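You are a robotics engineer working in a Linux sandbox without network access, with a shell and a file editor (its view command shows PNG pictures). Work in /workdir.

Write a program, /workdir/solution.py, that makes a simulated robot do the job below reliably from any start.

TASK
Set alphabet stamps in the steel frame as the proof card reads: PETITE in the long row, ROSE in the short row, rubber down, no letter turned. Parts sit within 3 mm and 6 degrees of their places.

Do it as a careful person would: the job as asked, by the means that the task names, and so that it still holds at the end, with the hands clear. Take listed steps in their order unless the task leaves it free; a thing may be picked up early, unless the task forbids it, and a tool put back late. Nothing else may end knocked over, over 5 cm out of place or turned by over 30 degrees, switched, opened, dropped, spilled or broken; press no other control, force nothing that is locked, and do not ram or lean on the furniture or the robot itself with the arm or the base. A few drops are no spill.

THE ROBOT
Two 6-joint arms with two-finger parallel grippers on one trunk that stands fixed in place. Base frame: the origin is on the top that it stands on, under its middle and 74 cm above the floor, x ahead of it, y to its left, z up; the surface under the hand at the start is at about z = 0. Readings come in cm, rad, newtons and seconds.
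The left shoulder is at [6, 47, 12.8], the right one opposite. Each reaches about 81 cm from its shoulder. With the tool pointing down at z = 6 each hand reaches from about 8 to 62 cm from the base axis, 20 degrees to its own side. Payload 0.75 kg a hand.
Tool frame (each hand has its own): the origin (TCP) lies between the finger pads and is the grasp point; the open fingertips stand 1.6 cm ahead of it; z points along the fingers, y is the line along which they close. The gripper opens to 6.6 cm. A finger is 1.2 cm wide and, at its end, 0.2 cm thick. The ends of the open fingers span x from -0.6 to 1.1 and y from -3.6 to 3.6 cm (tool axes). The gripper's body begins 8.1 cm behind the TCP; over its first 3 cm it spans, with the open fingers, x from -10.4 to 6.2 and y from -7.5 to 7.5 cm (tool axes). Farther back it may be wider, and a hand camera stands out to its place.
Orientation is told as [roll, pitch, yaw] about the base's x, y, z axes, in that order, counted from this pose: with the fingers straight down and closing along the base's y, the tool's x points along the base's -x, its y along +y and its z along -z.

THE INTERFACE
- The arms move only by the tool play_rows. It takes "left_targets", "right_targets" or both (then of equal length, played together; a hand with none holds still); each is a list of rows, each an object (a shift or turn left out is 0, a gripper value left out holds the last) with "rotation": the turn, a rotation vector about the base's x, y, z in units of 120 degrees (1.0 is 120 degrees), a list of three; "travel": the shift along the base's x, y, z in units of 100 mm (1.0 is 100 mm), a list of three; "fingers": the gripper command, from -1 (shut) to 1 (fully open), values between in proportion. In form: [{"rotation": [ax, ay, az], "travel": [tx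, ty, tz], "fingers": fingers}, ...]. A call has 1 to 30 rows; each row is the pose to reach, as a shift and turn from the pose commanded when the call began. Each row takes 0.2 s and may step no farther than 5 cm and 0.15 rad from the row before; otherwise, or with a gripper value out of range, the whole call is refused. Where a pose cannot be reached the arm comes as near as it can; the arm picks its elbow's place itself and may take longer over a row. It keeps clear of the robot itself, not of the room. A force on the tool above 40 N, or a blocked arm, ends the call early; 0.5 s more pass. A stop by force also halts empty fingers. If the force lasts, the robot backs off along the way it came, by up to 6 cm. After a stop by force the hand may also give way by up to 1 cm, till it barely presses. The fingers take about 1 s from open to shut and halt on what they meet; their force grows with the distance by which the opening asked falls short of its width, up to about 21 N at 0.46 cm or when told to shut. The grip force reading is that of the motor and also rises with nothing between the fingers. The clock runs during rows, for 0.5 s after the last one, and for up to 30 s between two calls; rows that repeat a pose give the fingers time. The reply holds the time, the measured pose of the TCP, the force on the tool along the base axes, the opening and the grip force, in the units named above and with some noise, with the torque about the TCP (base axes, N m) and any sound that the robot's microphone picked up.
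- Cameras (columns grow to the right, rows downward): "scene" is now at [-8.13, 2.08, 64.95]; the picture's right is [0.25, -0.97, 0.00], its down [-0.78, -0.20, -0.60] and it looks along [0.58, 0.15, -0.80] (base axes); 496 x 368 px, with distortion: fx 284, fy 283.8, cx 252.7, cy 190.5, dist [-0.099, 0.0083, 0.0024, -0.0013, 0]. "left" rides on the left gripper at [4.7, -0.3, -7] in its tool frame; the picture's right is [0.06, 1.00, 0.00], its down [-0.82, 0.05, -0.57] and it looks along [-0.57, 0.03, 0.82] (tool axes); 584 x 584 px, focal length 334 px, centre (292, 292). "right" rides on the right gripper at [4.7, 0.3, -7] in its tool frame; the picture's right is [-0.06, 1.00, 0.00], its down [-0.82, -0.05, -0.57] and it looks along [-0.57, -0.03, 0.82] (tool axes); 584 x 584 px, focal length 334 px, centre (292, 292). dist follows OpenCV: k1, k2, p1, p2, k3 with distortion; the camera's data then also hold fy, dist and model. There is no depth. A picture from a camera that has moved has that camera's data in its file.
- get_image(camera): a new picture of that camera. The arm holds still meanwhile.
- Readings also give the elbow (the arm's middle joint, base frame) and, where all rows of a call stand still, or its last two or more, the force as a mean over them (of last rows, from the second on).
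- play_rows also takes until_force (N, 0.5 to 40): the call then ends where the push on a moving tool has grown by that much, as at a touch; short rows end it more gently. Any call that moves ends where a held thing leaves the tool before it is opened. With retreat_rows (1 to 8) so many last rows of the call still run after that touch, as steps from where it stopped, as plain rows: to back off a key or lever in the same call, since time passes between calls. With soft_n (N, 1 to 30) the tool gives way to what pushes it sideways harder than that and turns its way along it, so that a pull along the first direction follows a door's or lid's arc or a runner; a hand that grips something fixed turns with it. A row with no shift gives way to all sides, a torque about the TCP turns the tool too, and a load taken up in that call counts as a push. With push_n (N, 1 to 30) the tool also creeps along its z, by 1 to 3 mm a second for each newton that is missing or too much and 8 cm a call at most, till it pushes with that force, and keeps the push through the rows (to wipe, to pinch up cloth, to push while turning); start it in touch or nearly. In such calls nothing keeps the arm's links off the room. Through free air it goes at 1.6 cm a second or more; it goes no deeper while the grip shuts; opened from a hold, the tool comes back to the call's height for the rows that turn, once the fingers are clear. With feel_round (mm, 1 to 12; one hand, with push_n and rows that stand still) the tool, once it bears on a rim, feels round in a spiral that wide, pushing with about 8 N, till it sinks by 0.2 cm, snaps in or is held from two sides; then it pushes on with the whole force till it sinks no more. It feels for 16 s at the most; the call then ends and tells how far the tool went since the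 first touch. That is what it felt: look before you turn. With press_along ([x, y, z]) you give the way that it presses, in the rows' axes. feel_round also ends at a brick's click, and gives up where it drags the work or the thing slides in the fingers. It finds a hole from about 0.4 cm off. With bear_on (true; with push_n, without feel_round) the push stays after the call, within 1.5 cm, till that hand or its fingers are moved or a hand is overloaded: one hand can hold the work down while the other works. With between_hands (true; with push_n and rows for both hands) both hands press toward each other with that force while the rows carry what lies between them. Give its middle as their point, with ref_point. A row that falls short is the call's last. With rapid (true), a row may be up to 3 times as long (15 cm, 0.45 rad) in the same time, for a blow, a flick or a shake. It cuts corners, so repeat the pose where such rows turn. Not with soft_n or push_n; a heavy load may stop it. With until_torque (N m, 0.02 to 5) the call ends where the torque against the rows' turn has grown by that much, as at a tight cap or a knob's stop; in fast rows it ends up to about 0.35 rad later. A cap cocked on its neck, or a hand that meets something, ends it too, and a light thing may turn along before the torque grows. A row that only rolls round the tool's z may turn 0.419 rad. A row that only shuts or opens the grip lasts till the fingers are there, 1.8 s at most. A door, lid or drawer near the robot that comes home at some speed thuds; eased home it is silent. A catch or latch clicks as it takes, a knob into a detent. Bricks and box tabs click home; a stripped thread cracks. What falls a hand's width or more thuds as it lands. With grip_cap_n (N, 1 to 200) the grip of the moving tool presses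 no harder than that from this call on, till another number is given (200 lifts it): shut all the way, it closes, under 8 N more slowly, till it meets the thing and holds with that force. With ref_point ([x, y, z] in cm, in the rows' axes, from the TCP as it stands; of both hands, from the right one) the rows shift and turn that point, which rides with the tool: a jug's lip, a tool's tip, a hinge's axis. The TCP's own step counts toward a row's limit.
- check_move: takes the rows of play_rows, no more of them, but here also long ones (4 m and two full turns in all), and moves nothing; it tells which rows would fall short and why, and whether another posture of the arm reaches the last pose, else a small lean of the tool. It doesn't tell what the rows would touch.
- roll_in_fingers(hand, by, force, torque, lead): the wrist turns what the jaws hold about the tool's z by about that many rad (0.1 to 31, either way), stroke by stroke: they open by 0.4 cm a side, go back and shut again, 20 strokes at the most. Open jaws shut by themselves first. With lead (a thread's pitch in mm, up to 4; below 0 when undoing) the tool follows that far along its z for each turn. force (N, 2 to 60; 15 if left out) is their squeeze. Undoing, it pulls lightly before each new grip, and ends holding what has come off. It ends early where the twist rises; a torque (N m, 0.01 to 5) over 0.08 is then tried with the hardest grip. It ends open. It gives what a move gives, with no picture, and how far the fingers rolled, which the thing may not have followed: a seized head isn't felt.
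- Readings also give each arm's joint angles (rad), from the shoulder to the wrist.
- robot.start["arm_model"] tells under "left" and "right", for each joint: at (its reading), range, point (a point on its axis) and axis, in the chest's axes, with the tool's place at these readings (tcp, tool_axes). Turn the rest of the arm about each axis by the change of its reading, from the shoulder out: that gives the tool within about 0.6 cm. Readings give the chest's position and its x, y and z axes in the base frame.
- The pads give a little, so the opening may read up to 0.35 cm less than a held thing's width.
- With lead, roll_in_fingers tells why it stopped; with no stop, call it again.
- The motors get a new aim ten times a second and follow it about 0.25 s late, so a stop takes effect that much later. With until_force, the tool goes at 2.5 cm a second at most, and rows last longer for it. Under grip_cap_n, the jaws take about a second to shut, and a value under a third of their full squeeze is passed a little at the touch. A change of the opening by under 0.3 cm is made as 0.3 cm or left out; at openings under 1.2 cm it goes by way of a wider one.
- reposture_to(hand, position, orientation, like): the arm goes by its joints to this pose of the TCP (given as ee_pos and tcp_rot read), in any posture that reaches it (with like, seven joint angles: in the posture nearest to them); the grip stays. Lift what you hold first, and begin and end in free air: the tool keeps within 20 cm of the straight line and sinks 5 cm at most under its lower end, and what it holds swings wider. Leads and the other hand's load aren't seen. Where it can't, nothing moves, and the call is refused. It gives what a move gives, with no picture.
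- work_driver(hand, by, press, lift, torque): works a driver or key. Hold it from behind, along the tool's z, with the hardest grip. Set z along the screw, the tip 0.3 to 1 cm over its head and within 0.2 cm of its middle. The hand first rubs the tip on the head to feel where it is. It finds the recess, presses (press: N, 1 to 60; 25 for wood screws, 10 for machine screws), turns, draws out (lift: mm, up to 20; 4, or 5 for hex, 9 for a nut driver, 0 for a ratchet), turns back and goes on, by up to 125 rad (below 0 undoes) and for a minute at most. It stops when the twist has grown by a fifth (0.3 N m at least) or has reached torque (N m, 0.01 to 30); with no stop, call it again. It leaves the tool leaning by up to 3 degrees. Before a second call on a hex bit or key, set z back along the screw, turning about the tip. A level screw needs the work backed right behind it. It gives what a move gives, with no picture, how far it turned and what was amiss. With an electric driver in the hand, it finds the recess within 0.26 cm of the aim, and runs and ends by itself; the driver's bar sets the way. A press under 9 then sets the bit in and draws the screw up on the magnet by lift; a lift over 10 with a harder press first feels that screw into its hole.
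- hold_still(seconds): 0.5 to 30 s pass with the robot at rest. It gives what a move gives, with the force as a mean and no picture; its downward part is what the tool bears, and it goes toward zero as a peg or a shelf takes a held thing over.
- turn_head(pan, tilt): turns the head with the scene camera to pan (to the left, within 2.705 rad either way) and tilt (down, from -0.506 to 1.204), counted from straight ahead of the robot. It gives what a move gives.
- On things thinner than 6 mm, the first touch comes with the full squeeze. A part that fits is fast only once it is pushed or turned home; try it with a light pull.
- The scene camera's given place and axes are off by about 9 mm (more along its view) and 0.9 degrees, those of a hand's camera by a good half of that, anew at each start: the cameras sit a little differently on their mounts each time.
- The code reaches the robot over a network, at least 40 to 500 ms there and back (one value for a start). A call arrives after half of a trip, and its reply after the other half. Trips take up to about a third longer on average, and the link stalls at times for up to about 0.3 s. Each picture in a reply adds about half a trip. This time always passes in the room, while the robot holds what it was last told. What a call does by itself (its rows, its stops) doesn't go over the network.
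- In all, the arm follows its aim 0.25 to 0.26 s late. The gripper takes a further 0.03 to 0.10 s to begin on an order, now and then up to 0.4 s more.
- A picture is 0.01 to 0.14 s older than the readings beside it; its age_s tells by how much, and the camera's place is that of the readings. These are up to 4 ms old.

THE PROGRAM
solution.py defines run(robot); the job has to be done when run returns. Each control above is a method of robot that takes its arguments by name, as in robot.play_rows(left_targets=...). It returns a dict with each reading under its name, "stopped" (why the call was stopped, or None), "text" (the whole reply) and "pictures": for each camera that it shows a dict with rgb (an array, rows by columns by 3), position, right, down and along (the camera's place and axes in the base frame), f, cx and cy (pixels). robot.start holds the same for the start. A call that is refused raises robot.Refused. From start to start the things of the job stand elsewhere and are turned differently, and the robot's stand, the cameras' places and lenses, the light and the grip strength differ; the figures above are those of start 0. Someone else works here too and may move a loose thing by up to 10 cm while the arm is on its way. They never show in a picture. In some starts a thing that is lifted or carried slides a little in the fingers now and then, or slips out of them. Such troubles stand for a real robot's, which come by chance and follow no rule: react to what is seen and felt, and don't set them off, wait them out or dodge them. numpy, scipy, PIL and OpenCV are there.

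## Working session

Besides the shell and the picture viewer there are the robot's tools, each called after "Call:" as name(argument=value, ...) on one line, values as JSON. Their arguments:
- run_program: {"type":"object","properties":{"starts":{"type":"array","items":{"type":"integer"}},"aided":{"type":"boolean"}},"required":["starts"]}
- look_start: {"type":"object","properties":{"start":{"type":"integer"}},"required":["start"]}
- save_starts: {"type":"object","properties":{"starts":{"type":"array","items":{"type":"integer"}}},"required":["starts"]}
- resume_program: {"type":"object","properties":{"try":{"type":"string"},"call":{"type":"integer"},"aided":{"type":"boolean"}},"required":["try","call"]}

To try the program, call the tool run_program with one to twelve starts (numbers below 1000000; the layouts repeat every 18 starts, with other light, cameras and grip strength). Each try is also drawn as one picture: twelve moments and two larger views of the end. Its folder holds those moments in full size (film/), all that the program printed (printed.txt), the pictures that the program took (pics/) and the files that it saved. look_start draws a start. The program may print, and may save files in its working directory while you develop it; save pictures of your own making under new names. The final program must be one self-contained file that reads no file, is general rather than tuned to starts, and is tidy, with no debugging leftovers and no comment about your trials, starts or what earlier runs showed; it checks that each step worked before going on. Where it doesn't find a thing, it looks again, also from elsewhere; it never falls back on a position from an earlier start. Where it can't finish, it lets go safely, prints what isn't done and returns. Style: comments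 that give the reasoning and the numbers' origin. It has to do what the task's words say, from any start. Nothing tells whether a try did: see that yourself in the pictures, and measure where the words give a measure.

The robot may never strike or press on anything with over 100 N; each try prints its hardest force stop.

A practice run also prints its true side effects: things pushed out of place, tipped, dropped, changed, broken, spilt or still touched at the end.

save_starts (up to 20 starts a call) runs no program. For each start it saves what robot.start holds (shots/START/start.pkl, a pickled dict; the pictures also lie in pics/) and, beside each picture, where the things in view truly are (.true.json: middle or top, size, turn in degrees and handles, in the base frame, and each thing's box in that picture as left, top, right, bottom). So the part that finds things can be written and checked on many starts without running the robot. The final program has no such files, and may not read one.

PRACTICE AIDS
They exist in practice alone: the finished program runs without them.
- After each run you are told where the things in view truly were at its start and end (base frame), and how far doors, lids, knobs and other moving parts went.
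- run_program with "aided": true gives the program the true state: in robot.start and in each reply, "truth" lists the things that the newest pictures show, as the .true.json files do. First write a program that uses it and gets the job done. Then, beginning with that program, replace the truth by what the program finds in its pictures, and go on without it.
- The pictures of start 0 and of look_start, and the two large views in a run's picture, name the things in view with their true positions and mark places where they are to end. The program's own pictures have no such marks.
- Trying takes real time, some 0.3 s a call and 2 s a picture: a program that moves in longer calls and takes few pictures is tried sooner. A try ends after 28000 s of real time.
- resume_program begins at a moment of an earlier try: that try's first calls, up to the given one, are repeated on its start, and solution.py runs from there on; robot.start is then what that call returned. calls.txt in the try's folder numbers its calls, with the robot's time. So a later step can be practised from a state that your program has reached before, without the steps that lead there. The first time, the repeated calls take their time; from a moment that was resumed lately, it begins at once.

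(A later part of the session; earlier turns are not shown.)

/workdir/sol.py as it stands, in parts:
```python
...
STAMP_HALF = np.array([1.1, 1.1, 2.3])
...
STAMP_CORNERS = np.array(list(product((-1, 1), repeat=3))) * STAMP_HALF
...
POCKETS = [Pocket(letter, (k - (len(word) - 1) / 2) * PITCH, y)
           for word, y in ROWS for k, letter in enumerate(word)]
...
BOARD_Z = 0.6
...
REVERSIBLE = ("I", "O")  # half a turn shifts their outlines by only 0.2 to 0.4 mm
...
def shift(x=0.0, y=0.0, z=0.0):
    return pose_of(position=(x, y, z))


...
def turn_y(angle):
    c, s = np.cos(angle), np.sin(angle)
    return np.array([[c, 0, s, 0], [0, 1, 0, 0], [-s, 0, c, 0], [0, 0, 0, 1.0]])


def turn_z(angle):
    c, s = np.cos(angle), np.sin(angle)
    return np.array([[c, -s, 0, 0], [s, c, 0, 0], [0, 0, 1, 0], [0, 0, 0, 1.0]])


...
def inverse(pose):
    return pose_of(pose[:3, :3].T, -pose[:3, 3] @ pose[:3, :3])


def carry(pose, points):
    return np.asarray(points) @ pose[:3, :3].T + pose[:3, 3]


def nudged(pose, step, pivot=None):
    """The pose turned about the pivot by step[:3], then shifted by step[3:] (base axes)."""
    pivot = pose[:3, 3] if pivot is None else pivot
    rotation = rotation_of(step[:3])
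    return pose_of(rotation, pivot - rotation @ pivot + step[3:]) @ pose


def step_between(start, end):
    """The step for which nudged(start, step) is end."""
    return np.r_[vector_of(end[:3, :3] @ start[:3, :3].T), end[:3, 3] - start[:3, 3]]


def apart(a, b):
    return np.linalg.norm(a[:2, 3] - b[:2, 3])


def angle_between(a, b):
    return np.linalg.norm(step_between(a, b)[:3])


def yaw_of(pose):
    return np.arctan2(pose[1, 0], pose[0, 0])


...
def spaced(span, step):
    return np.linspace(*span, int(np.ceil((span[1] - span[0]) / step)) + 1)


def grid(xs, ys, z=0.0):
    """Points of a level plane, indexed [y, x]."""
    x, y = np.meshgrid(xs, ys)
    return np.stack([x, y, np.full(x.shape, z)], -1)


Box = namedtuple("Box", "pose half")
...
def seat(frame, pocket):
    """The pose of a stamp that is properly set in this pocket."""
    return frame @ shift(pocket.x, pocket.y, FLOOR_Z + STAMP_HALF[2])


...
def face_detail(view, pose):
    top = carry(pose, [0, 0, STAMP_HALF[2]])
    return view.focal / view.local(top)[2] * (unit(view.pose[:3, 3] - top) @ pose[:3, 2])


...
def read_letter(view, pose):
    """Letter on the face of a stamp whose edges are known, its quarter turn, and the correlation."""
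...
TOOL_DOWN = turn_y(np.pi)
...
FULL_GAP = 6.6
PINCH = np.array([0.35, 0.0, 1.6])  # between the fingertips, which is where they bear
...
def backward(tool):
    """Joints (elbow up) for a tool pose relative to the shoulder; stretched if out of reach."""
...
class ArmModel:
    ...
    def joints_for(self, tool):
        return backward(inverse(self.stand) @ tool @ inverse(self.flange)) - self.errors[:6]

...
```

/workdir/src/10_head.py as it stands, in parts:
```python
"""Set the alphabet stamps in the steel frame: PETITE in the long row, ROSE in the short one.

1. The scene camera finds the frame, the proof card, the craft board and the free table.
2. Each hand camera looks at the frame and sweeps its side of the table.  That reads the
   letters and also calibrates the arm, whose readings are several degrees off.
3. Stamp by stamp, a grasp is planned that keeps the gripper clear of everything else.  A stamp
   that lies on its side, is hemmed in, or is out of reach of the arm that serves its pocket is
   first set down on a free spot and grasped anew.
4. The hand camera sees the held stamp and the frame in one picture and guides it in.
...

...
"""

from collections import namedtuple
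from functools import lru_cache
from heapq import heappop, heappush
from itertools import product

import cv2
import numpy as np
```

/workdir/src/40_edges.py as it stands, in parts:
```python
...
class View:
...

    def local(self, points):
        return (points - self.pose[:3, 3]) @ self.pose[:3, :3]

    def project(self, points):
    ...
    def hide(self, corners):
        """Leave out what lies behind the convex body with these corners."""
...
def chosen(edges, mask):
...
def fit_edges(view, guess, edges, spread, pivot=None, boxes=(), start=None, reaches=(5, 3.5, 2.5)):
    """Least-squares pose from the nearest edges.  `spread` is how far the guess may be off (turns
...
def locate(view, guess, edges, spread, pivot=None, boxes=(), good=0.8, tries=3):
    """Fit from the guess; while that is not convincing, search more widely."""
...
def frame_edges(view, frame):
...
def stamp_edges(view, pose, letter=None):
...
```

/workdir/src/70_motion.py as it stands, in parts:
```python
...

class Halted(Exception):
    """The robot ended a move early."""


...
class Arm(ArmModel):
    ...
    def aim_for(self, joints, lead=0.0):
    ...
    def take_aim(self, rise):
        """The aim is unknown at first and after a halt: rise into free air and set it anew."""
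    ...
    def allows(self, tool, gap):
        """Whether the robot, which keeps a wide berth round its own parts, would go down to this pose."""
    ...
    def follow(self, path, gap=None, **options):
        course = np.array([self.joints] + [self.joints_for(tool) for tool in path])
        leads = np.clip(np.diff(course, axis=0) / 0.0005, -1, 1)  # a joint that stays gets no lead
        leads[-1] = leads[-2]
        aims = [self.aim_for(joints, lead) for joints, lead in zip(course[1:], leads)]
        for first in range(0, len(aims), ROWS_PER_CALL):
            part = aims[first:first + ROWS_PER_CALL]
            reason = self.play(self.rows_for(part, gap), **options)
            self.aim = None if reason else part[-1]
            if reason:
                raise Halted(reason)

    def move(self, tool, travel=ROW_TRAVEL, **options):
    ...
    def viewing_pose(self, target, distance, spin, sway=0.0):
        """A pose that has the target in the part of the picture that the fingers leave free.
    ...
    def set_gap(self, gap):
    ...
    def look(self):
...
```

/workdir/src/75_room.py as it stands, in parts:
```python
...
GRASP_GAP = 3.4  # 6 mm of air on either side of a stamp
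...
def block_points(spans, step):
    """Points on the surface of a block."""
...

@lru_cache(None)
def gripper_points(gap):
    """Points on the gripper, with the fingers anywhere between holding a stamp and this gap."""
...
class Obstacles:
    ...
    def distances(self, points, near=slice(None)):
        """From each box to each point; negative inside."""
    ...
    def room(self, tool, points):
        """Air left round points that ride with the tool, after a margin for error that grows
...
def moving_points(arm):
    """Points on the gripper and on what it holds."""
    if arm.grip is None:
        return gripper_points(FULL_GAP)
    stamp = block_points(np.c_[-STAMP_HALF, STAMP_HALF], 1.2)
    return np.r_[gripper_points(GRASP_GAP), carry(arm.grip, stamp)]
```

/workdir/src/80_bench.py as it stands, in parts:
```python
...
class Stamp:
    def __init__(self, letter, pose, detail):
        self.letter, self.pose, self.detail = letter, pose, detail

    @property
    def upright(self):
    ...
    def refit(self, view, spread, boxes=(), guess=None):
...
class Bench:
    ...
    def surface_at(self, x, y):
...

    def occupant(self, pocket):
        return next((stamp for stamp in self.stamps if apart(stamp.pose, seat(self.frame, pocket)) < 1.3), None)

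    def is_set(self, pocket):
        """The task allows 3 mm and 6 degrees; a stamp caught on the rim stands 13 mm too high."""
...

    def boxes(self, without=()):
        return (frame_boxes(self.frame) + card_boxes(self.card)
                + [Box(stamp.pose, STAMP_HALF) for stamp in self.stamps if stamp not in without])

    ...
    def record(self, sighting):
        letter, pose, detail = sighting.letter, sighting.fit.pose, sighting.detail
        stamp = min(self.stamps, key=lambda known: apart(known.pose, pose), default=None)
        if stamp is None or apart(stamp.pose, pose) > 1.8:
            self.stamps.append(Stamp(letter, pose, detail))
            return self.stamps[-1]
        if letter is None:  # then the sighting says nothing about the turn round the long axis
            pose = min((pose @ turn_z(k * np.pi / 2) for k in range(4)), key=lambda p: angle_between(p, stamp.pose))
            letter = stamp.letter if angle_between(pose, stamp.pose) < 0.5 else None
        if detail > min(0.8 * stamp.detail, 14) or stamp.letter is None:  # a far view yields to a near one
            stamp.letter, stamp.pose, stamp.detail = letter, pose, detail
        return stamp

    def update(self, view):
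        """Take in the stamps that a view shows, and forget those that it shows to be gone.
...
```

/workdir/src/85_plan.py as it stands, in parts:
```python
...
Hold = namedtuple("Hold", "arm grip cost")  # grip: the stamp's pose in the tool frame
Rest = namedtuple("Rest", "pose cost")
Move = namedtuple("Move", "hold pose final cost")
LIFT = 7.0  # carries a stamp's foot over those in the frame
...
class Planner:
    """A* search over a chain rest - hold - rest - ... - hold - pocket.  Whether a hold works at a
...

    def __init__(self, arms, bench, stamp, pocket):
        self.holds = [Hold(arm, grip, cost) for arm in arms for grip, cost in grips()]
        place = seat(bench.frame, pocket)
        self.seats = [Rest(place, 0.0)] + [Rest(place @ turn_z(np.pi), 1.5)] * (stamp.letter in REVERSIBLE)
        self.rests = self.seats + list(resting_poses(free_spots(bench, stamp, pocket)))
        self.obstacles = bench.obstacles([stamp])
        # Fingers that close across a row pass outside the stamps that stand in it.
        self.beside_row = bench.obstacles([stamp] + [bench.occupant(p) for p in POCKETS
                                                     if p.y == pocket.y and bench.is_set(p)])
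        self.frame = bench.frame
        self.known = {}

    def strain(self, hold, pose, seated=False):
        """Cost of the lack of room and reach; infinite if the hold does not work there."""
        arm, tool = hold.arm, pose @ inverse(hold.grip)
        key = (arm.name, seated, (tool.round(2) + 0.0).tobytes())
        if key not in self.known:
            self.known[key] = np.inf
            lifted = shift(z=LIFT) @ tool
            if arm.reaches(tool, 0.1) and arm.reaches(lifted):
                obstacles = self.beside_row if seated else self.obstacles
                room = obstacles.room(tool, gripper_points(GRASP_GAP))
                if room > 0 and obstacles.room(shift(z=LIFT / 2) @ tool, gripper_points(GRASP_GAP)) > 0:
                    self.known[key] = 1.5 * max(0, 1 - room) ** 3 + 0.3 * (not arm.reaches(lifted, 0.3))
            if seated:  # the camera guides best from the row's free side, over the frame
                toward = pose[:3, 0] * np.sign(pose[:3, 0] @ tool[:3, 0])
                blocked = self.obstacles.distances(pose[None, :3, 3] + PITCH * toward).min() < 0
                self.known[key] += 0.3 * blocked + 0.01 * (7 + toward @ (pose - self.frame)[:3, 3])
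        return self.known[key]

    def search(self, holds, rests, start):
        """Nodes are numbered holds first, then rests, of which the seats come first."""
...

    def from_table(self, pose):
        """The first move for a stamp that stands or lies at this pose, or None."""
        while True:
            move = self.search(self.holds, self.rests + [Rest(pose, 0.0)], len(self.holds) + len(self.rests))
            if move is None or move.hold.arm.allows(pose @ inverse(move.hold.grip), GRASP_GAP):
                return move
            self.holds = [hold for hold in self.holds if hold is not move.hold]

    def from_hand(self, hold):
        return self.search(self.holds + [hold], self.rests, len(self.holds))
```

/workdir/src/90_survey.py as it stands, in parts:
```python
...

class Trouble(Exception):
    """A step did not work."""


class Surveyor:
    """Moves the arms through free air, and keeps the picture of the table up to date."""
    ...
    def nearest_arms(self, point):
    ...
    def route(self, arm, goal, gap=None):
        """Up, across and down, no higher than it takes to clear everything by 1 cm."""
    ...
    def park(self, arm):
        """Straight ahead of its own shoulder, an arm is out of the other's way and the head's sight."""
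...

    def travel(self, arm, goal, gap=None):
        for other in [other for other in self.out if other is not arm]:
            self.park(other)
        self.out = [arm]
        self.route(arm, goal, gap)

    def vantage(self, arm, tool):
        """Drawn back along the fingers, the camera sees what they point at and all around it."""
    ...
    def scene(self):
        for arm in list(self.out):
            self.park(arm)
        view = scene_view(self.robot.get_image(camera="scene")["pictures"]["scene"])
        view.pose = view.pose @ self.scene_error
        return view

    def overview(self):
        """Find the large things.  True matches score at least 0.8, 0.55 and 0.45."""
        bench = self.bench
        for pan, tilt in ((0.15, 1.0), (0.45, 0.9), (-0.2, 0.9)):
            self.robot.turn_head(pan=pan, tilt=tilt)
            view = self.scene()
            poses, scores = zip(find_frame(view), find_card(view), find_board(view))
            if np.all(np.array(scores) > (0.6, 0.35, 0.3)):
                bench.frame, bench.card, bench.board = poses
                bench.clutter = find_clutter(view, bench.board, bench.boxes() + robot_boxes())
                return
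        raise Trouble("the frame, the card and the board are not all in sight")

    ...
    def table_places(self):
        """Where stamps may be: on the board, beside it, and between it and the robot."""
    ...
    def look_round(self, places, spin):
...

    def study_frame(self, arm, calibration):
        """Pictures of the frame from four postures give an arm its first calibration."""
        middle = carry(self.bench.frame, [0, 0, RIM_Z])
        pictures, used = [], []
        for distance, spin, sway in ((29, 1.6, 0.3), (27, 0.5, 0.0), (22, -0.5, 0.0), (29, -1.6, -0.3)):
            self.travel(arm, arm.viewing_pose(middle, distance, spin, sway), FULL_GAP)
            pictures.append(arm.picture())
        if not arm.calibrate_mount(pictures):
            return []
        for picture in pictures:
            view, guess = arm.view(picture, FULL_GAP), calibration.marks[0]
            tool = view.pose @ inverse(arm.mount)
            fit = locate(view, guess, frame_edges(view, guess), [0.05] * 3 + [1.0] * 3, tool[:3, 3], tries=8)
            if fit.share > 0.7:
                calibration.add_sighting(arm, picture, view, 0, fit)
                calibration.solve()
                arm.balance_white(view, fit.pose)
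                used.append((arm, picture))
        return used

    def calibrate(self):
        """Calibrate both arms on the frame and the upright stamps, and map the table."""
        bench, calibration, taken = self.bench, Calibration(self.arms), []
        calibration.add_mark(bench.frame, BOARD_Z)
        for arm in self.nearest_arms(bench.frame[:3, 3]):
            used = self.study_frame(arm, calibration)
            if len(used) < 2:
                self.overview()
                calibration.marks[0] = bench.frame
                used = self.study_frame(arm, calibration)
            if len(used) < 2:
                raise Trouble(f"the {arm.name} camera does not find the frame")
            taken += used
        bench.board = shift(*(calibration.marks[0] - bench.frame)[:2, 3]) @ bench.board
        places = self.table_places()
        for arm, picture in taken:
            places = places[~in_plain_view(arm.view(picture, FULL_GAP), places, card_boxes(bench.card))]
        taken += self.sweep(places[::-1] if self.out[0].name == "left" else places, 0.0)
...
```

```bash
cd /workdir && python3 - <<'E'
import re
def sub(f,a,b):
    s=open(f).read(); assert s.count(a)==1,(f,a,s.count(a)); open(f,'w').write(s.replace(a,b))
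sub('src/10_head.py','from functools','from copy import copy\nfrom functools')
sub('src/40_edges.py','''    def local(self, points):''','''    def relative_to(self, pose):
        view = copy(self)
        view.pose = inverse(pose) @ self.pose
        return view

    def local(self, points):''')
sub('src/70_motion.py','''class Halted(Exception):
    """The robot ended a move early."""
''','''class Trouble(Exception):
    """A step did not work."""
''')
sub('src/90_survey.py','''class Trouble(Exception):
    """A step did not work."""


''','')
sub('src/70_motion.py','''            self.aim = None if reason else part[-1]
            if reason:
                raise Halted(reason)
''','''            if not reason and np.linalg.norm((self.aim_for(self.joints) - part[-1])[:3, 3]) > 2.5:
                reason = "the arm fell short"  # friction alone explains up to 1.5 cm
            self.aim = None if reason else part[-1]
            if reason:
                raise Trouble(reason)
''')
s=open('src/80_bench.py').read()
a=s.index('    def occupant(self'); b=s.index('    def boxes(self')
s=s[:a]+'''    def stamp_set_in(self, pocket):
        """A stamp caught on the pocket's mouth stands 12 mm too high.  One that stands lower is
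        inside, where the walls keep it well within the 3 mm and 6 degrees asked for."""
        place = seat(self.frame, pocket)
        turns = (0, np.pi) if pocket.letter in REVERSIBLE else (0,)
        for stamp in self.stamps:
            if (stamp.letter == pocket.letter and np.linalg.norm(stamp.pose[:3, 3] - place[:3, 3]) < 0.6
                    and any(angle_between(stamp.pose, place @ turn_z(turn)) < 0.1 for turn in turns)):
                return stamp
        return None

    def open_pockets(self):
        return [pocket for pocket in POCKETS if not self.stamp_set_in(pocket)]

    def loose_stamps(self):
        settled = [self.stamp_set_in(pocket) for pocket in POCKETS]
        return [stamp for stamp in self.stamps if stamp not in settled]

    def is_free(self, pose, stamp):
        """Whether no other stamp is in the way of this one as it is lowered to the pose."""
        others = [Box(other.pose, STAMP_HALF) for other in self.loose_stamps() if other is not stamp]
        points = np.concatenate([carry(shift(z=z) @ pose, STAMP_POINTS) for z in (0, 2, 4)])
        return not others or Obstacles(others).distances(points).min() > 0.1

    def move_frame(self, frame):
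        for stamp in self.stamps:
            if self.surface_at(*stamp.pose[:2, 3]) > BOARD_Z:
                stamp.pose = frame @ inverse(self.frame) @ stamp.pose
        self.frame = frame

'''+s[b:]
s=s.replace('''        self.letter, self.pose, self.detail = letter, pose, detail
''','''        self.letter, self.pose, self.detail = letter, pose, detail
        self.inspections = 0
''')
s=s.replace('''            letter = stamp.letter if angle_between(pose, stamp.pose) < 0.5 else None
''','''            letter = stamp.letter if angle_between(pose, stamp.pose) < 0.5 else None
        elif letter in REVERSIBLE and angle_between(pose @ turn_z(np.pi), stamp.pose) < 0.5:
            pose = pose @ turn_z(np.pi)  # which way round it is gets settled in the hand
''')
open('src/80_bench.py','w').write(s)
sub('src/75_room.py','''@lru_cache(None)
def gripper_points''','''STAMP_POINTS = block_points(np.c_[-STAMP_HALF, STAMP_HALF], 1.2)


@lru_cache(None)
def gripper_points''')
sub('src/75_room.py','''    stamp = block_points(np.c_[-STAMP_HALF, STAMP_HALF], 1.2)
    return np.r_[gripper_points(GRASP_GAP), carry(arm.grip, stamp)]''','''    return np.r_[gripper_points(GRASP_GAP), carry(arm.grip, STAMP_POINTS)]''')
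s=open('src/85_plan.py').read()
s=s.replace('def __init__(self, arms, bench, stamp, pocket):','def __init__(self, arms, bench, stamp, pocket, barred):')
s=s.replace('''[bench.occupant(p) for p in POCKETS
                                                     if p.y == pocket.y and bench.is_set(p)])''','''[bench.stamp_set_in(p) for p in POCKETS if p.y == pocket.y])''')
s=s.replace('''        self.known = {}
''','''        self.barred = barred  # (arm, tool pose) pairs that have failed
        self.known = {}
''')
s=s.replace('''            if arm.reaches(tool, 0.1) and arm.reaches(lifted):''','''            if arm.reaches(tool, 0.1) and arm.reaches(lifted) and not any(
                    other is arm and apart(pose, tool) < 1.5 and angle_between(pose, tool) < 0.15
                    for other, pose in self.barred):''')
a=s.index('    def from_table')
s=s[:a]+'''    def from_table(self, pose):
        """The first move for a stamp that stands or lies at this pose, or None."""
        return self.search(self.holds, self.rests + [Rest(pose, 0.0)], len(self.holds) + len(self.rests))

    def from_hand(self, hold):
        return self.search(self.holds + [hold], self.rests, len(self.holds))

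    def anywhere(self, hold):
        """A move that only frees the hand, or None."""
        def lean(rest):
            return (rest.pose @ inverse(hold.grip))[2, 2] + 0.1 * rest.cost

        for pose, cost in sorted(self.rests[len(self.seats):], key=lean):
            if self.strain(hold, pose) < np.inf:
                return Move(hold, pose, False, cost)
        return None


'''
open('src/85_plan.py','w').write(s)
sub('src/90_survey.py','''    def travel(self, arm, goal, gap=None):
        for other in [other for other in self.out if other is not arm]:
            self.park(other)
        self.out = [arm]
        self.route(arm, goal, gap)
''','''    def make_way(self, arm):
        for other in [other for other in self.out if other is not arm]:
            self.park(other)

    def travel(self, arm, goal, gap=None):
        self.make_way(arm)
        self.out = [arm]
        self.route(arm, goal, gap)
''')
sub('src/90_survey.py','''        for arm in list(self.out):
            self.park(arm)
        view = scene''','''        self.make_way(None)
        view = scene''')
sub('src/90_survey.py','''    def study_frame(self''','''    def inspect(self, stamp):
        """Read a lying stamp's letter, looking down at its end from in front of it."""
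        bench, choices = self.bench, []
        stamp.inspections += 1
        face, obstacles = carry(stamp.pose, [0, 0, STAMP_HALF[2]]), bench.obstacles([stamp])
        facing = np.arctan2(stamp.pose[1, 2], stamp.pose[0, 2])
        for slant, aside in product((0.8, 0.6), (0.0, -0.5, 0.5)):  # the line of sight, from the vertical
            line = shift(*face) @ turn_z(facing + aside) @ turn_y(slant)
            if obstacles.distances(carry(line, np.outer(np.arange(2, 20), [0, 0, 1]))).min() < 0.7:
                continue
            for arm, distance, spin, offset in product(self.arms, (18, 22), np.arange(8) * np.pi / 4, (0.25, 0.6)):
                tool = line @ shift(z=distance) @ TOOL_DOWN @ turn_z(spin) @ turn_y(offset) @ shift(*-arm.mount[:3, 3])
                if tool[2, 2] < -0.7 and tool[2, 3] > 6 and arm.reaches(tool):
                    detail = np.sin(slant) * np.cos(aside) / distance
                    choices.append((tool[2, 2] - 20 * detail, arm, tool))
        for _, arm, tool in sorted(choices, key=lambda choice: choice[0])[10 * (stamp.inspections - 1):]:
            if obstacles.room(tool, gripper_points(FULL_GAP)) > 1.2:
                self.make_way(arm)
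                if arm.allows(tool, FULL_GAP):
                    self.travel(arm, tool, FULL_GAP)
                    bench.update(arm.look())
                    return

    def sight_frame(self, view, pivot):
        """Place the frame as this view shows it.  If it has been moved far, find it anew."""
        bench = self.bench
        for spread in ([0.01] * 3 + [0.25] * 3, [0.01, 0.01, 0.04, 0.8, 0.8, 0.2]):
            fit = locate(view, bench.frame, frame_edges(view, bench.frame), spread, pivot, bench.boxes())
            if fit.share > 0.65:
                bench.move_frame(fit.pose)
                return
        self.overview()
        raise Trouble("the frame was not where it had been")

    def study_frame(self''')
sub('src/90_survey.py','''                bench.frame, bench.card, bench.board = poses
''','''                bench.card, bench.board = poses[1:]
                bench.move_frame(poses[0])
''')
sub('src/90_survey.py','''        self.overview()
        bench.frame = calibration.marks[0]
''','''        self.overview()
        bench.move_frame(calibration.marks[0])
''')
E
cat > src/95_job.py <<'E'
# ---------------------------------------------------------------------------------------------
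# Handling the stamps
# ---------------------------------------------------------------------------------------------

class Typesetter(Surveyor):
    """Does the job step by step, choosing each step from what was last seen."""

    def __init__(self, robot):
        super().__init__(robot)
        self.held = None  # the stamp in the hand
        self.lost_at = None  # where a stamp went missing
        self.barred = []
        self.searches = 0

    def planner(self, stamp, pocket):
        return Planner(self.arms, self.bench, stamp, pocket, self.barred)

    def approach(self, arm, tool, gap=None):
        """Go to where the camera overlooks the work that is to be done at this pose."""
        self.make_way(arm)
        if not arm.allows(tool, GRASP_GAP):
            self.barred.append((arm, tool))
            raise Trouble("the arm may not go there")
        self.travel(arm, self.vantage(arm, tool), gap)

    def lose(self, stamp, place):
        if stamp in self.bench.stamps:
            self.bench.stamps.remove(stamp)
        self.held, self.lost_at = None, place[:3, 3]
        for arm in self.arms:
            arm.grip = None
        raise Trouble(f"the {stamp.letter} has gone missing")

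    def pick(self, stamp, hold):
        arm, bench, grasp, planned = hold.arm, self.bench, inverse(hold.grip), stamp.pose
        fingers = gripper_points(GRASP_GAP)

        def look_before_reaching():
            if stamp not in bench.update(arm.look()):
                self.lose(stamp, planned)
            if (apart(stamp.pose, planned) > 0.8 or angle_between(stamp.pose, planned) > 0.15
                    or bench.obstacles([stamp]).room(stamp.pose @ grasp, fingers) < -0.1):
                raise Trouble("the planned grasp no longer fits")

        self.approach(arm, planned @ grasp, FULL_GAP)
        look_before_reaching()
        hover = carry(planned, STAMP_CORNERS)[:, 2].max() - carry(planned @ grasp, fingers)[:, 2].min() + 1.0
        self.route(arm, shift(z=hover) @ stamp.pose @ grasp, GRASP_GAP)
        look_before_reaching()
        for _ in range(3):
            arm.move(stamp.pose @ grasp, 1.5)
            fit = stamp.refit(arm.look(), [0.01, 0.01, 0.04, 0.25, 0.25, 0.3], bench.boxes([stamp]))
            if fit.share < 0.5:
                self.lose(stamp, planned)
            stamp.pose = fit.pose
            miss = step_between(hold.grip, inverse(arm.tool) @ stamp.pose)
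            if np.all(np.abs(miss) < (0.03, 0.05, 0.03, 0.2, 0.15, 0.2)):
                break
        arm.set_gap(0.0)
        if not 1.8 < arm.gap < 2.5:  # a stamp reads 2.1, as the pads give
            arm.set_gap(GRASP_GAP)
            self.barred.append((arm, planned @ grasp))
            raise Trouble("the fingers did not get the stamp")
        bench.stamps.remove(stamp)
        self.held, arm.grip = stamp, inverse(arm.tool) @ stamp.pose
        arm.move(shift(z=LIFT) @ arm.tool, 2.5)

    def study_grip(self, arm):
        """Find out how the stamp sits in the fingers.  Returns the view past it."""
        stamp, view = self.held, arm.look()
        if arm.gap < 1.5:
            self.lose(stamp, arm.tool)
        close = view.relative_to(arm.tool)
        fit = stamp.refit(close, [0.02, 0.08, 0.01, 0.25, 0.1, 0.25], guess=arm.grip)
        if fit.share < 0.75:  # it may have slid along the pads and swung between them
            guesses = [nudged(arm.grip, [0, swing, 0, x, 0, z], PINCH) for swing, x, z in
                       product(np.arange(-1.6, 1.61, 0.2), (-0.5, 0, 0.5), (0, 0.5, 1.0, 1.5))]
            fits = [fit_edges(close, guess, stamp_edges(close, guess, stamp.letter), [0.01, 0.15, 0.01, 0.3, 0.02, 0.3],
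                              reaches=(10, 6, 3)) for guess in guesses]
            fit = max([fit] + fits, key=lambda other: other.share)
        if fit.share < 0.5:
            raise Trouble("the stamp in the fingers cannot be made out")
        arm.grip = fit.pose
        letter, turn, score = read_letter(close, arm.grip)
        if face_detail(close, arm.grip) > 15 and score > 0.85:
            stamp.letter, arm.grip = letter, arm.grip @ turn_z(turn)
        stamp.pose = arm.tool @ arm.grip
        view.hide(carry(stamp.pose, STAMP_CORNERS))
        return view

    def check_grip(self, arm):
        """Near other stamps the held one's far edges cannot be told from theirs, so only its
        lettered end is watched, and any slip sends the hand back up.  Returns the view past it."""
        view = arm.look()
        close = view.relative_to(arm.tool)
        edges = stamp_edges(close, arm.grip, self.held.letter)
        if face_detail(close, arm.grip) > 15:
            edges = chosen(edges, edges.points[:, 2] > STAMP_HALF[2] - 0.05)
        fit = fit_edges(close, arm.grip, edges, [0.01, 0.03, 0.01, 0.1, 0.03, 0.1], PINCH)
        pixels = [close.project(carry(grip, edges.points)) for grip in (arm.grip, fit.pose)]
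        if arm.gap < 1.5 or fit.share < 0.5 or np.linalg.norm(pixels[1] - pixels[0], axis=1).mean() > 2:
            raise Trouble("the stamp has moved in the fingers")  # two pixels are 0.6 mm there
        view.hide(carry(arm.tool @ arm.grip, STAMP_CORNERS))
        return view

    def release(self, arm, place):
        """Let go, rise, and look at the stamp where it was left."""
        stamp, tool = self.held, arm.tool
        arm.set_gap(GRASP_GAP)
        self.held, arm.grip, stamp.pose, stamp.detail = None, None, place, 0
        self.bench.stamps.append(stamp)
        arm.move(shift(z=LIFT) @ tool, 2.0)
        self.route(arm, self.vantage(arm, tool), FULL_GAP)
        if stamp not in self.bench.update(arm.look()):
            self.lose(stamp, place)

    def set_down(self, arm, place):
        self.route(arm, shift(z=1.0) @ place @ inverse(arm.grip))
        self.check_grip(arm)
        arm.move(shift(z=-0.1) @ place @ inverse(arm.grip), 0.4)
        self.release(arm, place)

    def insert(self, arm, place):
        """Lower the stamp in steps.  The arm is soft (1 N a mm), so a stamp that lands on the rim
        only stays behind; it is then lifted and tried again, later a little to each side."""
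        bench = self.bench
        in_frame = inverse(bench.frame) @ place

        def tool_for(x, y, height):
            return bench.frame @ in_frame @ shift(x, y, height) @ inverse(arm.grip)

        def foot():
            view = self.check_grip(arm)
            fit = fit_edges(view, bench.frame, frame_edges(view, bench.frame), [0.003] * 3 + [0.04] * 3,
                            place[:3, 3], bench.boxes())
            if fit.share < 0.5:
                raise Trouble("the frame is not under the hand")
            bench.move_frame(fit.pose)
            return carry(inverse(bench.frame @ in_frame) @ arm.tool @ arm.grip, [0, 0, -STAMP_HALF[2]]) + [0, 0, STAMP_HALF[2]]

        def goes_in(x, y):
            arm.move(tool_for(x, y, 2.0), 0.6)  # the rim is 1.6 above the pocket's floor
            if np.abs(foot()[:2] - (x, y)).max() > 0.13:
                return False
            for height in (1.0, 0.4):
                arm.move(tool_for(x, y, height), 0.6)
                if foot()[2] > height + 0.45:
                    return False
            return True

        self.route(arm, tool_for(0, 0, 3.4))
        for x, y in ((0, 0), (0, 0), (0.1, 0), (-0.1, 0), (0, 0.1), (0, -0.1)):
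            foot()
            if goes_in(x, y):
                arm.move(tool_for(x, y, -0.05), 0.6)
                self.release(arm, bench.frame @ in_frame)
                return
            arm.move(tool_for(0, 0, 3.2), 1.0)
        raise Trouble("the stamp does not go in")

    def deliver(self, arm):
        """Take the held stamp to its pocket, or to the next stop on its way there."""
        bench, stamp = self.bench, self.held
        self.study_grip(arm)
        move, pocket = None, POCKETS[0]
        for candidate in bench.open_pockets():
            if not move and stamp.letter in (None, candidate.letter) and bench.is_free(seat(bench.frame, candidate), stamp):
                pocket = candidate
                move = self.planner(stamp, pocket).from_hand(Hold(arm, arm.grip, 0.0))
        if not move or (move.final and stamp.letter is None):
            move = self.planner(stamp, pocket).anywhere(Hold(arm, arm.grip, 0.0))
        if not move:
            raise Trouble("there is no room to set the stamp down")
        place = move.pose
        self.approach(arm, place @ inverse(arm.grip))
        view = self.study_grip(arm)
        if move.final:
            in_frame = inverse(bench.frame) @ place
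            self.sight_frame(view, place[:3, 3])
            place = bench.frame @ in_frame
        bench.update(view)
        if (not bench.is_free(place, stamp) or (move.final and bench.stamp_set_in(pocket))
                or angle_between(arm.grip, move.hold.grip) > 0.1
                or self.planner(stamp, pocket).room(place @ inverse(arm.grip), move.final) < -0.1):
            raise Trouble("the planned place no longer fits")
        (self.insert if move.final else self.set_down)(arm, place)

    def fetch(self):
        """Pick up a stamp for the first pocket that one can be brought to.  False if there is none."""
        bench = self.bench
        for pocket in bench.open_pockets():
            stamps = [stamp for stamp in bench.loose_stamps()
                      if stamp.letter == pocket.letter and bench.is_free(seat(bench.frame, pocket), stamp)]
            moves = {stamp: self.planner(stamp, pocket).from_table(stamp.pose) for stamp in stamps}
            if any(moves.values()):
                stamp = min(filter(moves.get, stamps), key=lambda other: moves[other].cost)
                self.pick(stamp, moves[stamp].hold)
                return True
        return False

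    def search_near(self, point):
        """A stamp is moved by 10 cm at most, and a dropped one seldom tumbles farther."""
        places = grid(spaced((-12, 12), 3), spaced((-12, 12), 3), STAMP_HALF[2]).reshape(-1, 3)
        places = places[np.linalg.norm(places[:, :2], axis=1) < 13] + [*point[:2], 0]
        self.look_round(places, 0.0)

    def search_table(self):
        self.searches += 1
        self.barred.clear()
        self.overview()
        self.look_round(self.table_places(), (0.0, 1.6, -1.6)[self.searches % 3])

    def proofread(self):
        """Whether fresh pictures show every pocket properly filled."""
        bench, seen = self.bench, []
        middle = carry(bench.frame, [0, 0, 2 * STAMP_HALF[2]])
        arm = self.nearest_arms(middle)[0]
        for spin in (0.0, 1.6, -1.6):
            self.travel(arm, arm.viewing_pose(middle, 22, spin), FULL_GAP)
            view = arm.look()
            self.sight_frame(view, middle)
            seen += bench.update(view)
            if all(bench.stamp_set_in(pocket) in seen for pocket in POCKETS):
                return True
        return False

    def step(self):
        """Do what is most pressing.  Returns whether the job is done."""
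        bench = self.bench
        for arm in self.arms:
            if arm.aim is None:
                arm.take_aim(4)
        unread = [stamp for stamp in bench.stamps if stamp.letter is None and stamp.inspections < 2]
        if not bench.stamps:
            self.overview()
            self.calibrate()
        elif self.held:
            self.deliver(next(arm for arm in self.arms if arm.grip is not None))
        elif self.lost_at is not None:
            point, self.lost_at = self.lost_at, None
            self.search_near(point)
        elif not bench.open_pockets():
            return self.proofread()
        elif unread:
            self.inspect(unread[0])
        elif not self.fetch():
            self.search_table()
        return False


def run(robot):
    job, done = Typesetter(robot), False
    for _ in range(90):
        try:
            done = job.step()
        except (Trouble, robot.Refused):
            continue
        if done or job.searches > 2:
            break
    job.make_way(None)
    print("Done." if done else f"Not done: {[pocket.letter for pocket in job.bench.open_pockets()]}")
E
python3 - <<'E'
f='/workdir/src/85_plan.py'
s=open(f).read()
a=s.index('                obstacles = self.beside_row'); b=s.index('            if seated:')
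s=s[:a]+'''                room = self.room(tool, seated)
                if room > 0 and self.room(shift(z=LIFT / 2) @ tool, seated) > 0:
                    self.known[key] = 1.5 * max(0, 1 - room) ** 3 + 0.3 * (not arm.reaches(lifted, 0.3))
'''+s[b:]
s=s.replace('''    def strain(self''','''    def room(self, tool, seated):
        return (self.beside_row if seated else self.obstacles).room(tool, gripper_points(GRASP_GAP))

    def strain(self''')
s=s.replace('''other is arm and apart(pose, tool) < 1.5 and angle_between(pose, tool) < 0.15
                    for other, pose in self.barred''','''other is arm and apart(failed, tool) < 1.5 and angle_between(failed, tool) < 0.15
                    for other, failed in self.barred''')
open(f,'w').write(s)
E
cat > dev.py <<'E'
import pickle, time, sys, traceback
np.set_printoptions(precision=2,suppress=True,linewidth=200)
LOG=dict(pics=[],moves=[],truth=[],ev=[])
_out=open('log.txt','w'); _S={}
def say(*a): print(_S['spy'].n,*a,file=_out,flush=True)
class Spy:
    def __init__(s,r): s._r=r; s.start=r.start; s.Refused=r.Refused; s.n=0; s.last=r.start; LOG['truth'].append(r.start.get('truth',[])); _S['spy']=s
    def __getattr__(s,k):
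        def f(**kw):
            rep=getattr(s._r,k)(**kw); s.n+=1
            if k=='get_image':
                c=kw['camera']; fr=sys._getframe(1); names=[]
                while fr and len(names)<12: names.append(fr.f_code.co_name); fr=fr.f_back
                j=_S['job']; b=j.bench; a=next((a for a in j.arms if a.name==c),None)
                LOG['pics'].append(dict(n=s.n,h=c,cam={a:b for a,b in rep['pictures'][c].items() if a!='rgb'},gap=s.last.get(c+'_finger_gap'),by=[n for n in names if n!='w'],truth=rep.get('truth'),
                    arm=a and dict(mount=a.mount,errors=a.errors,gains=a.gains,grip=a.grip),held=j.held and j.held.letter,
                    bench=dict(frame=b.frame,card=b.card,board=b.board,clutter=[tuple(x) for x in b.clutter],stamps=[(x.letter,x.pose,x.detail) for x in b.stamps])))
            elif 'clock' in rep:
                s.last=rep
                if rep['stopped']: say('STOPPED',rep['stopped'])
                for line in rep['text'].split('\n'):
                    if 'sound' in line or 'thud' in line or 'short' in line: say('TEXT',line[:200])
            return rep
        return f
def _wrap(cls,name,pre=None,post=None):
    o=getattr(cls,name)
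    def w(self,*a,**k):
        st=pre(self,*a,**k) if pre else None
        r=o(self,*a,**k)
        if post: post(self,r,st,*a,**k)
        return r
    setattr(cls,name,w)
def _st(s): return '%s(%.1f,%.1f,%.1f|%d|%d)'%(s.letter,*s.pose[:3,3],np.degrees(yaw_of(s.pose)),np.degrees(np.arccos(np.clip(s.pose[2,2],-1,1))))
def _fpost(self,r,q0,path,gap=None,**o):
    c=np.array([q0]+[self.joints_for(t) for t in path])
    LOG['moves'].append(dict(n=self.robot.n,h=self.name,want=c[-1],d=c[-2]-c[-3],got=self.joints,aim=backward(shift(*-self.shoulder)@self.aim),force=self.robot.last[self.name+'_force'],rows=len(path)))
_wrap(Arm,'follow',lambda s,*a,**k:s.joints,_fpost)
_wrap(Typesetter,'__init__',lambda s,r:_S.update(job=s))
_wrap(Typesetter,'calibrate',None,lambda s,r,st:say('MAP',' '.join(_st(x) for x in s.bench.stamps),s.bench.frame[:2,3]))
_wrap(Typesetter,'pick',lambda s,x,h:say('PICK',_st(x),h.arm.name,'pitch %.0f lean %.0f'%(np.degrees(np.arccos(np.clip(-h.grip[2,2],-1,1))),np.degrees(np.arccos(np.clip(-(x.pose@inverse(h.grip))[2,2],-1,1))))))
def _gp(s,r,g,arm):
    d=step_between(g,arm.grip); say('  grip',np.degrees(d[:3]),d[3:]*10,arm.gap)
_wrap(Typesetter,'study_grip',lambda s,a:a.grip,_gp)
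_wrap(Typesetter,'set_down',lambda s,a,p:say('SETDOWN',p[:3,3],'lean %.0f'%np.degrees(np.arccos(min(1,-(p@inverse(a.grip))[2,2])))))
def _ins(s,a,p):
    _S['in']=inverse(s.bench.frame)@p; say('INSERT',s.held.letter,a.name,_S['in'][:2,3],'turn %.0f'%np.degrees(yaw_of(_S['in'])),'cam %+.0f'%(_S['in']@inverse(a.grip))[0,0])
_wrap(Typesetter,'insert',_ins)
def _mf(b,r,st,f):
    fr=sys._getframe(2)
    if fr.f_code.co_name=='foot':
        a=fr.f_locals['arm']; m=step_between(np.eye(4),shift(z=2.3)@inverse(f@_S['in'])@a.tool@a.grip@shift(z=-2.3)); fit=fr.f_locals['fit']
        say('    foot',m[3:]*10,'rot',np.degrees(m[:3]).round(1),'sh %.2f n %d'%(fit.share,fit.count),'F',_S['spy'].last[a.name+'_force'])
    elif st is not None and apart(st,f)>0.3: say('FRAME moved',step_between(st,f))
_wrap(Bench,'move_frame',lambda b,f:b.frame,_mf)
def _up(b,r,st,v):
    gone=[t for x,t in st.items() if x not in b.stamps]; new=[_st(x) for x in b.stamps if x not in st]
    if (gone or new) and sys._getframe(2).f_code.co_name!='calibrate': say('  UPDATE gone',gone,'new',new)
_wrap(Bench,'update',lambda b,v:{x:_st(x) for x in b.stamps},_up)
def _rel(s,a,p):
    m=step_between(p,a.tool@a.grip); say('  release',np.degrees(m[:3]).round(1),m[3:]*10); return s.held
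_wrap(Typesetter,'release',_rel,lambda s,r,x,a,p:say('  left',_st(x),'off',step_between(p,x.pose)[3:]*10,'LOOSE' if x in s.bench.loose_stamps() else 'set'))
_wrap(Typesetter,'inspect',lambda s,x:say('INSPECT',_st(x)),lambda s,r,st,x:say('  read',_st(x),round(x.detail,1)))
for _n in ('search_near','search_table','proofread','overview'): _wrap(Typesetter,_n,lambda s,*a,_n=_n:say(_n.upper(),*a))
_step=Typesetter.step
def step(self):
    try: return _step(self)
    except Exception as e:
        say('TROUBLE',type(e).__name__,e,[f.name for f in traceback.extract_tb(e.__traceback__) if f.name not in('w','step')]); raise
Typesetter.step=step
_run=run
def run(robot):
    t=time.process_time()
    try: _run(Spy(robot))
    finally:
        pickle.dump(LOG,open('log.pkl','wb')); say('cpu',round(time.process_time()-t),'clock',_S['spy'].last['clock'])
E
python3 build.py dev.py && python3 -c "import sol"
```

```text
(no output)
```

Call:
run_program(starts=[0,2,3,7], aided=true)

```text
start 0: the program ran to its end; ended at 1290 s after 883 calls; force stops 0; side effects: letter p1 is still touched; picture: runs/012_start0/film.png
truly, at the start (base frame, cm): steel stamp frame middle [29.4, 22.0, 1.8], turned -90.0 degrees; letter p stamp middle [42.9, 41.3, 2.9], turned -107.0 degrees; letter e stamp middle [43.1, -8.0, 2.9], turned 86.0 degrees; letter t stamp middle [30.3, 55.0, 2.9], turned -168.0 degrees; letter i stamp middle [47.4, 4.4, 2.9], turned -68.0 degrees; letter t stamp middle [30.6, 34.6, 2.9], turned -176.0 degrees; letter e stamp middle [32.4, -7.8, 2.9], turned 56.0 degrees; letter r stamp middle [23.2, 50.3, 2.9], turned -65.0 degrees; letter o stamp middle [21.0, 0.7, 2.9], turned 151.0 degrees; letter s stamp middle [36.0, 43.5, 2.9],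 turned -122.0 degrees; letter e stamp middle [37.1, -17.8, 1.1], turned 84.0 degrees; letter c stamp middle [32.0, 7.0, 2.9], turned 170.0 degrees; green craft board middle [35.0, 22.0, 0.3], turned -90.0 degrees; proof card middle [45.1, 22.0, 6.8], turned -90.0 degrees; letter q stamp middle [26.0, 1.0, 2.9], turned 89.0 degrees; letter l stamp middle [26.0, 37.0, 2.9], turned 7.0 degrees
truly, at the end (base frame, cm): steel stamp frame middle [29.4, 22.0, 1.8], turned -90.0 degrees; letter p stamp middle [32.6, 46.9, 22.3], turned -180.0 degrees; letter e stamp middle [32.9, 15.5, 3.7], turned -90.0 degrees; letter t stamp middle [32.9, 23.3, 3.7], turned -90.0 degrees; letter i stamp middle [32.9, 20.7, 3.7], turned -90.0 degrees; letter t stamp middle [32.9, 18.1, 3.7], turned -90.0 degrees; letter e stamp middle [32.9, 25.9, 3.7], turned -90.0 degrees; letter r stamp middle [27.1, 25.9, 3.7], turned -90.0 degrees; letter o stamp middle [27.1, 23.3, 3.7], turned -90.0 degrees; letter s stamp middle [27.1, 20.7, 3.7], turned -90.0 degrees; letter e stamp middle [37.1, -17.8, 1.1], turned 84.0 degrees; letter f stamp middle [32.0, 43.0, 2.9], turned 84.0 degrees; letter b stamp middle [26.0, 43.0, 2.9], turned 81.0 degrees; keepsake box middle [34.5, -40.0, 2.4], turned -90.0 degrees; letter l stamp middle [26.0, 37.0, 2.9], turned 7.0 degrees; green craft board middle [35.0, 22.0, 0.3], turned -90.0 degrees
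Not done: ['P', 'E', 'T', 'T', 'E', 'R', 'O', 'S', 'E']

start 2: the program ran to its end; ended at 588 s after 446 calls; force stops 0; side effects: none; picture: runs/012_start2/film.png
truly, at the start (base frame, cm): steel stamp frame middle [29.4, 17.4, 1.8], turned -91.0 degrees; letter p stamp middle [47.8, 31.0, 2.9], turned -83.0 degrees; letter e stamp middle [38.2, -16.1, 2.9], turned 157.0 degrees; letter t stamp middle [42.8, 43.6, 2.9], turned 87.0 degrees; letter i stamp middle [44.9, -3.3, 2.9], turned 41.0 degrees; letter t stamp middle [34.0, 53.8, 2.9], turned 93.0 degrees; letter e stamp middle [44.5, -13.0, 2.9], turned -3.0 degrees; letter r stamp middle [22.0, 45.3, 2.9], turned 18.0 degrees; letter o stamp middle [13.4, -7.9, 2.3], turned -18.0 degrees; letter s stamp middle [38.3, 38.3, 2.9], turned -91.0 degrees; letter e stamp middle [39.9, -5.1, 2.9], turned 66.0 degrees; green craft board middle [35.0, 17.4, 0.3], turned -91.0 degrees; letter q stamp middle [25.6, -3.5, 2.9], turned 88.0 degrees; letter c stamp middle [31.7, 2.4, 2.9], turned 169.0 degrees; proof card middle [45.1, 17.2, 6.8], turned -91.0 degrees; letter l stamp middle [26.2, 32.5, 2.9], turned 6.0 degrees
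truly, at the end (base frame, cm): steel stamp frame middle [29.4, 17.4, 1.8], turned -91.0 degrees; letter p stamp middle [33.0, 23.9, 3.7], turned -91.0 degrees; letter e stamp middle [32.8, 10.9, 3.7], turned -91.0 degrees; letter t stamp middle [32.8, 13.5, 3.7], turned -91.0 degrees; letter i stamp middle [32.9, 16.1, 3.7], turned -91.0 degrees; letter t stamp middle [32.9, 18.7, 3.7], turned -91.0 degrees; letter e stamp middle [27.0, 13.6, 3.7], turned -91.0 degrees; letter r stamp middle [27.2, 21.4, 3.7], turned -91.0 degrees; letter o stamp middle [27.1, 18.8, 3.7], turned 88.0 degrees; letter s stamp middle [27.1, 16.2, 3.7], turned -91.0 degrees; letter e stamp middle [33.0, 21.2, 3.7], turned -91.0 degrees; keepsake box middle [34.5, -45.0, 2.4], turned -90.0 degrees; letter f stamp middle [32.3, 38.4, 2.9], turned 83.0 degrees; letter b stamp middle [26.3, 38.5, 2.9], turned 80.0 degrees; letter l stamp middle [26.2, 32.5, 2.9], turned 6.0 degrees; keepsake lid middle [59.0, -45.0, 1.9], turned -90.0 degrees
Done.

start 3: the program crashed; ended at 771 s after 614 calls; force stops 0; side effects: none; picture: runs/012_start3/film.png
truly, at the start (base frame, cm): steel stamp frame middle [29.4, 12.0, 1.8], turned -90.0 degrees; letter p stamp middle [35.9, 31.0, 2.9], turned -62.0 degrees; letter e stamp middle [17.9, 21.8, 1.1], turned -64.0 degrees; letter t stamp middle [42.9, 42.2, 2.9], turned -114.0 degrees; letter i stamp middle [43.5, -5.1, 2.9], turned -108.0 degrees; letter t stamp middle [46.8, 36.9, 2.9], turned -162.0 degrees; letter e stamp middle [42.2, -10.8, 2.9], turned -47.0 degrees; letter r stamp middle [23.4, 43.6, 2.9], turned -100.0 degrees; letter o stamp middle [16.7, -15.9, 1.1], turned 74.0 degrees; letter s stamp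 middle [43.5, 27.5, 2.9], turned 84.0 degrees; letter e stamp middle [31.4, -15.4, 2.9], turned 114.0 degrees; letter q stamp middle [26.0, -9.0, 2.9], turned 89.0 degrees; letter c stamp middle [32.0, -3.0, 2.9], turned 170.0 degrees; green craft board middle [35.0, 12.0, 0.3], turned -90.0 degrees; proof card middle [45.1, 12.0, 6.8], turned -90.0 degrees; letter l stamp middle [26.0, 27.0, 2.9], turned 7.0 degrees
truly, at the end (base frame, cm): steel stamp frame middle [29.4, 12.0, 1.8], turned -90.0 degrees; letter p stamp middle [32.9, 18.4, 3.7], turned -90.0 degrees; letter e stamp middle [17.9, 21.8, 1.1], turned -64.0 degrees; letter t stamp middle [33.0, 13.2, 3.7], turned -90.0 degrees; letter i stamp middle [32.9, 10.7, 3.7], turned -90.0 degrees; letter t stamp middle [33.0, 8.1, 3.7], turned -90.0 degrees; letter e stamp middle [32.9, 5.5, 3.7], turned -90.0 degrees; letter r stamp middle [27.2, 15.8, 3.7], turned -90.0 degrees; letter o stamp middle [16.7, -15.9, 1.1], turned 74.0 degrees; letter s stamp middle [43.5, 27.5, 2.9], turned 84.0 degrees; letter e stamp middle [33.0, 15.8, 3.7], turned -90.0 degrees; letter f stamp middle [32.0, 33.0, 2.9], turned 84.0 degrees; letter b stamp middle [26.0, 33.0, 2.9], turned 81.0 degrees; letter l stamp middle [26.0, 27.0, 2.9], turned 7.0 degrees; letter q stamp middle [26.0, -9.0, 2.9], turned 89.0 degrees; letter c stamp middle [32.0, -3.0, 2.9], turned 170.0 degrees
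Traceback (most recent call last):
  File "solution.py", line 1945, in run
    try: _run(Spy(robot))
         ~~~~^^^^^^^^^^^^
  File "solution.py", line 1869, in run
    job.make_way(None)
    ~~~~~~~~~~~~^^^^^^
  File "solution.py", line 1448, in make_way
    self.park(other)
    ~~~~~~~~~^^^^^^^
  File "solution.py", line 1443, in park
    self.route(arm, shift(33, arm.shoulder[1], 24) @ TOOL_DOWN)
    ~~~~~~~~~~^^^^^^^^^^^^^^^^^^^^^^^^^^^^^^^^^^^^^^^^^^^^^^^^^
  File "solution.py", line 1439, in route
    arm.follow(straight(start, up) + arm.swing(up, over) + straight(over, goal), gap)
    ~~~~~~~~~~^^^^^^^^^^^^^^^^^^^^^^^^^^^^^^^^^^^^^^^^^^^^^^^^^^^^^^^^^^^^^^^^^^^^^^^
  File "solution.py", line 1901, in w
    r=o(self,*a,**k)
  File "solution.py", line 1038, in follow
    reason = self.play(self.rows_for(part, gap), **options)
                       ~~~~~~~~~~~~~^^^^^^^^^^^
  File "solution.py", line 1016, in rows_for
    step = step_between(self.aim, aim)
  File "solution.py", line 167, in step_between
    return np.r_[vector_of(end[:3, :3] @ start[:3, :3].T), end[:3, 3] - start[:3, 3]]
                                         ~~~~~^^^^^^^^
TypeError: 'NoneType' object is not subscriptable

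start 7: the program crashed; ended at 662 s after 617 calls; force stops 0; side effects: none; picture: runs/012_start7/film.png
truly, at the start (base frame, cm): steel stamp frame middle [29.4, 17.0, 1.8], turned -90.0 degrees; letter p stamp middle [36.4, 38.6, 2.9], turned 176.0 degrees; letter e stamp middle [46.3, -7.1, 2.9], turned 133.0 degrees; letter t stamp middle [17.7, 36.4, 1.1], turned 115.0 degrees; letter i stamp middle [38.7, -0.5, 2.9], turned 15.0 degrees; letter t stamp middle [36.5, 43.4, 2.9], turned 91.0 degrees; letter e stamp middle [31.5, -12.2, 2.9], turned 124.0 degrees; letter r stamp middle [28.3, 48.9, 2.9], turned 118.0 degrees; letter o stamp middle [16.5, -7.7, 2.3], turned -132.0 degrees; letter s stamp middle [46.7, 35.8, 2.9], turned -126.0 degrees; letter e stamp middle [34.2, -7.8, 2.9], turned -180.0 degrees; green craft board middle [35.0, 17.0, 0.3], turned -90.0 degrees; letter c stamp middle [32.0, 2.0, 2.9], turned 170.0 degrees; proof card middle [45.1, 17.0, 6.8], turned -90.0 degrees; letter q stamp middle [26.0, -4.0, 2.9], turned 89.0 degrees; letter l stamp middle [26.0, 32.0, 2.9], turned 7.0 degrees
truly, at the end (base frame, cm): steel stamp frame middle [29.4, 17.0, 1.8], turned -90.0 degrees; letter p stamp middle [32.9, 23.5, 3.7], turned -90.0 degrees; letter e stamp middle [27.1, 13.1, 3.7], turned -90.0 degrees; letter t stamp middle [17.7, 36.4, 1.1], turned 115.0 degrees; letter i stamp middle [32.9, 15.7, 3.7], turned -90.0 degrees; letter t stamp middle [32.9, 18.3, 3.7], turned -90.0 degrees; letter e stamp middle [32.9, 10.5, 3.7], turned -90.0 degrees; letter r stamp middle [27.1, 20.9, 3.7], turned -90.0 degrees; letter o stamp middle [27.1, 18.3, 3.7], turned -90.0 degrees; letter s stamp middle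 [27.1, 15.7, 3.7], turned -89.0 degrees; letter e stamp middle [32.8, 20.9, 3.7], turned -90.0 degrees; letter f stamp middle [32.0, 38.0, 2.9], turned 84.0 degrees; letter b stamp middle [26.0, 38.0, 2.9], turned 81.0 degrees; letter l stamp middle [26.0, 32.0, 2.9], turned 7.0 degrees; letter q stamp middle [26.0, -4.0, 2.9], turned 89.0 degrees; letter c stamp middle [32.0, 2.0, 2.9], turned 170.0 degrees
Traceback (most recent call last):
  File "solution.py", line 1945, in run
    try: _run(Spy(robot))
         ~~~~^^^^^^^^^^^^
  File "solution.py", line 1869, in run
    job.make_way(None)
    ~~~~~~~~~~~~^^^^^^
  File "solution.py", line 1448, in make_way
    self.park(other)
    ~~~~~~~~~^^^^^^^
  File "solution.py", line 1443, in park
    self.route(arm, shift(33, arm.shoulder[1], 24) @ TOOL_DOWN)
    ~~~~~~~~~~^^^^^^^^^^^^^^^^^^^^^^^^^^^^^^^^^^^^^^^^^^^^^^^^^
  File "solution.py", line 1439, in route
    arm.follow(straight(start, up) + arm.swing(up, over) + straight(over, goal), gap)
    ~~~~~~~~~~^^^^^^^^^^^^^^^^^^^^^^^^^^^^^^^^^^^^^^^^^^^^^^^^^^^^^^^^^^^^^^^^^^^^^^^
  File "solution.py", line 1901, in w
    r=o(self,*a,**k)
  File "solution.py", line 1038, in follow
    reason = self.play(self.rows_for(part, gap), **options)
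  File "solution.py", line 999, in play
    reply = self.robot.play_rows(**{self.name + "_targets": rows}, **options)
  File "solution.py", line 1882, in f
    rep=getattr(s._r,k)(**kw); s.n+=1
Refused: row 1 steps farther than a row can; nothing moved
```

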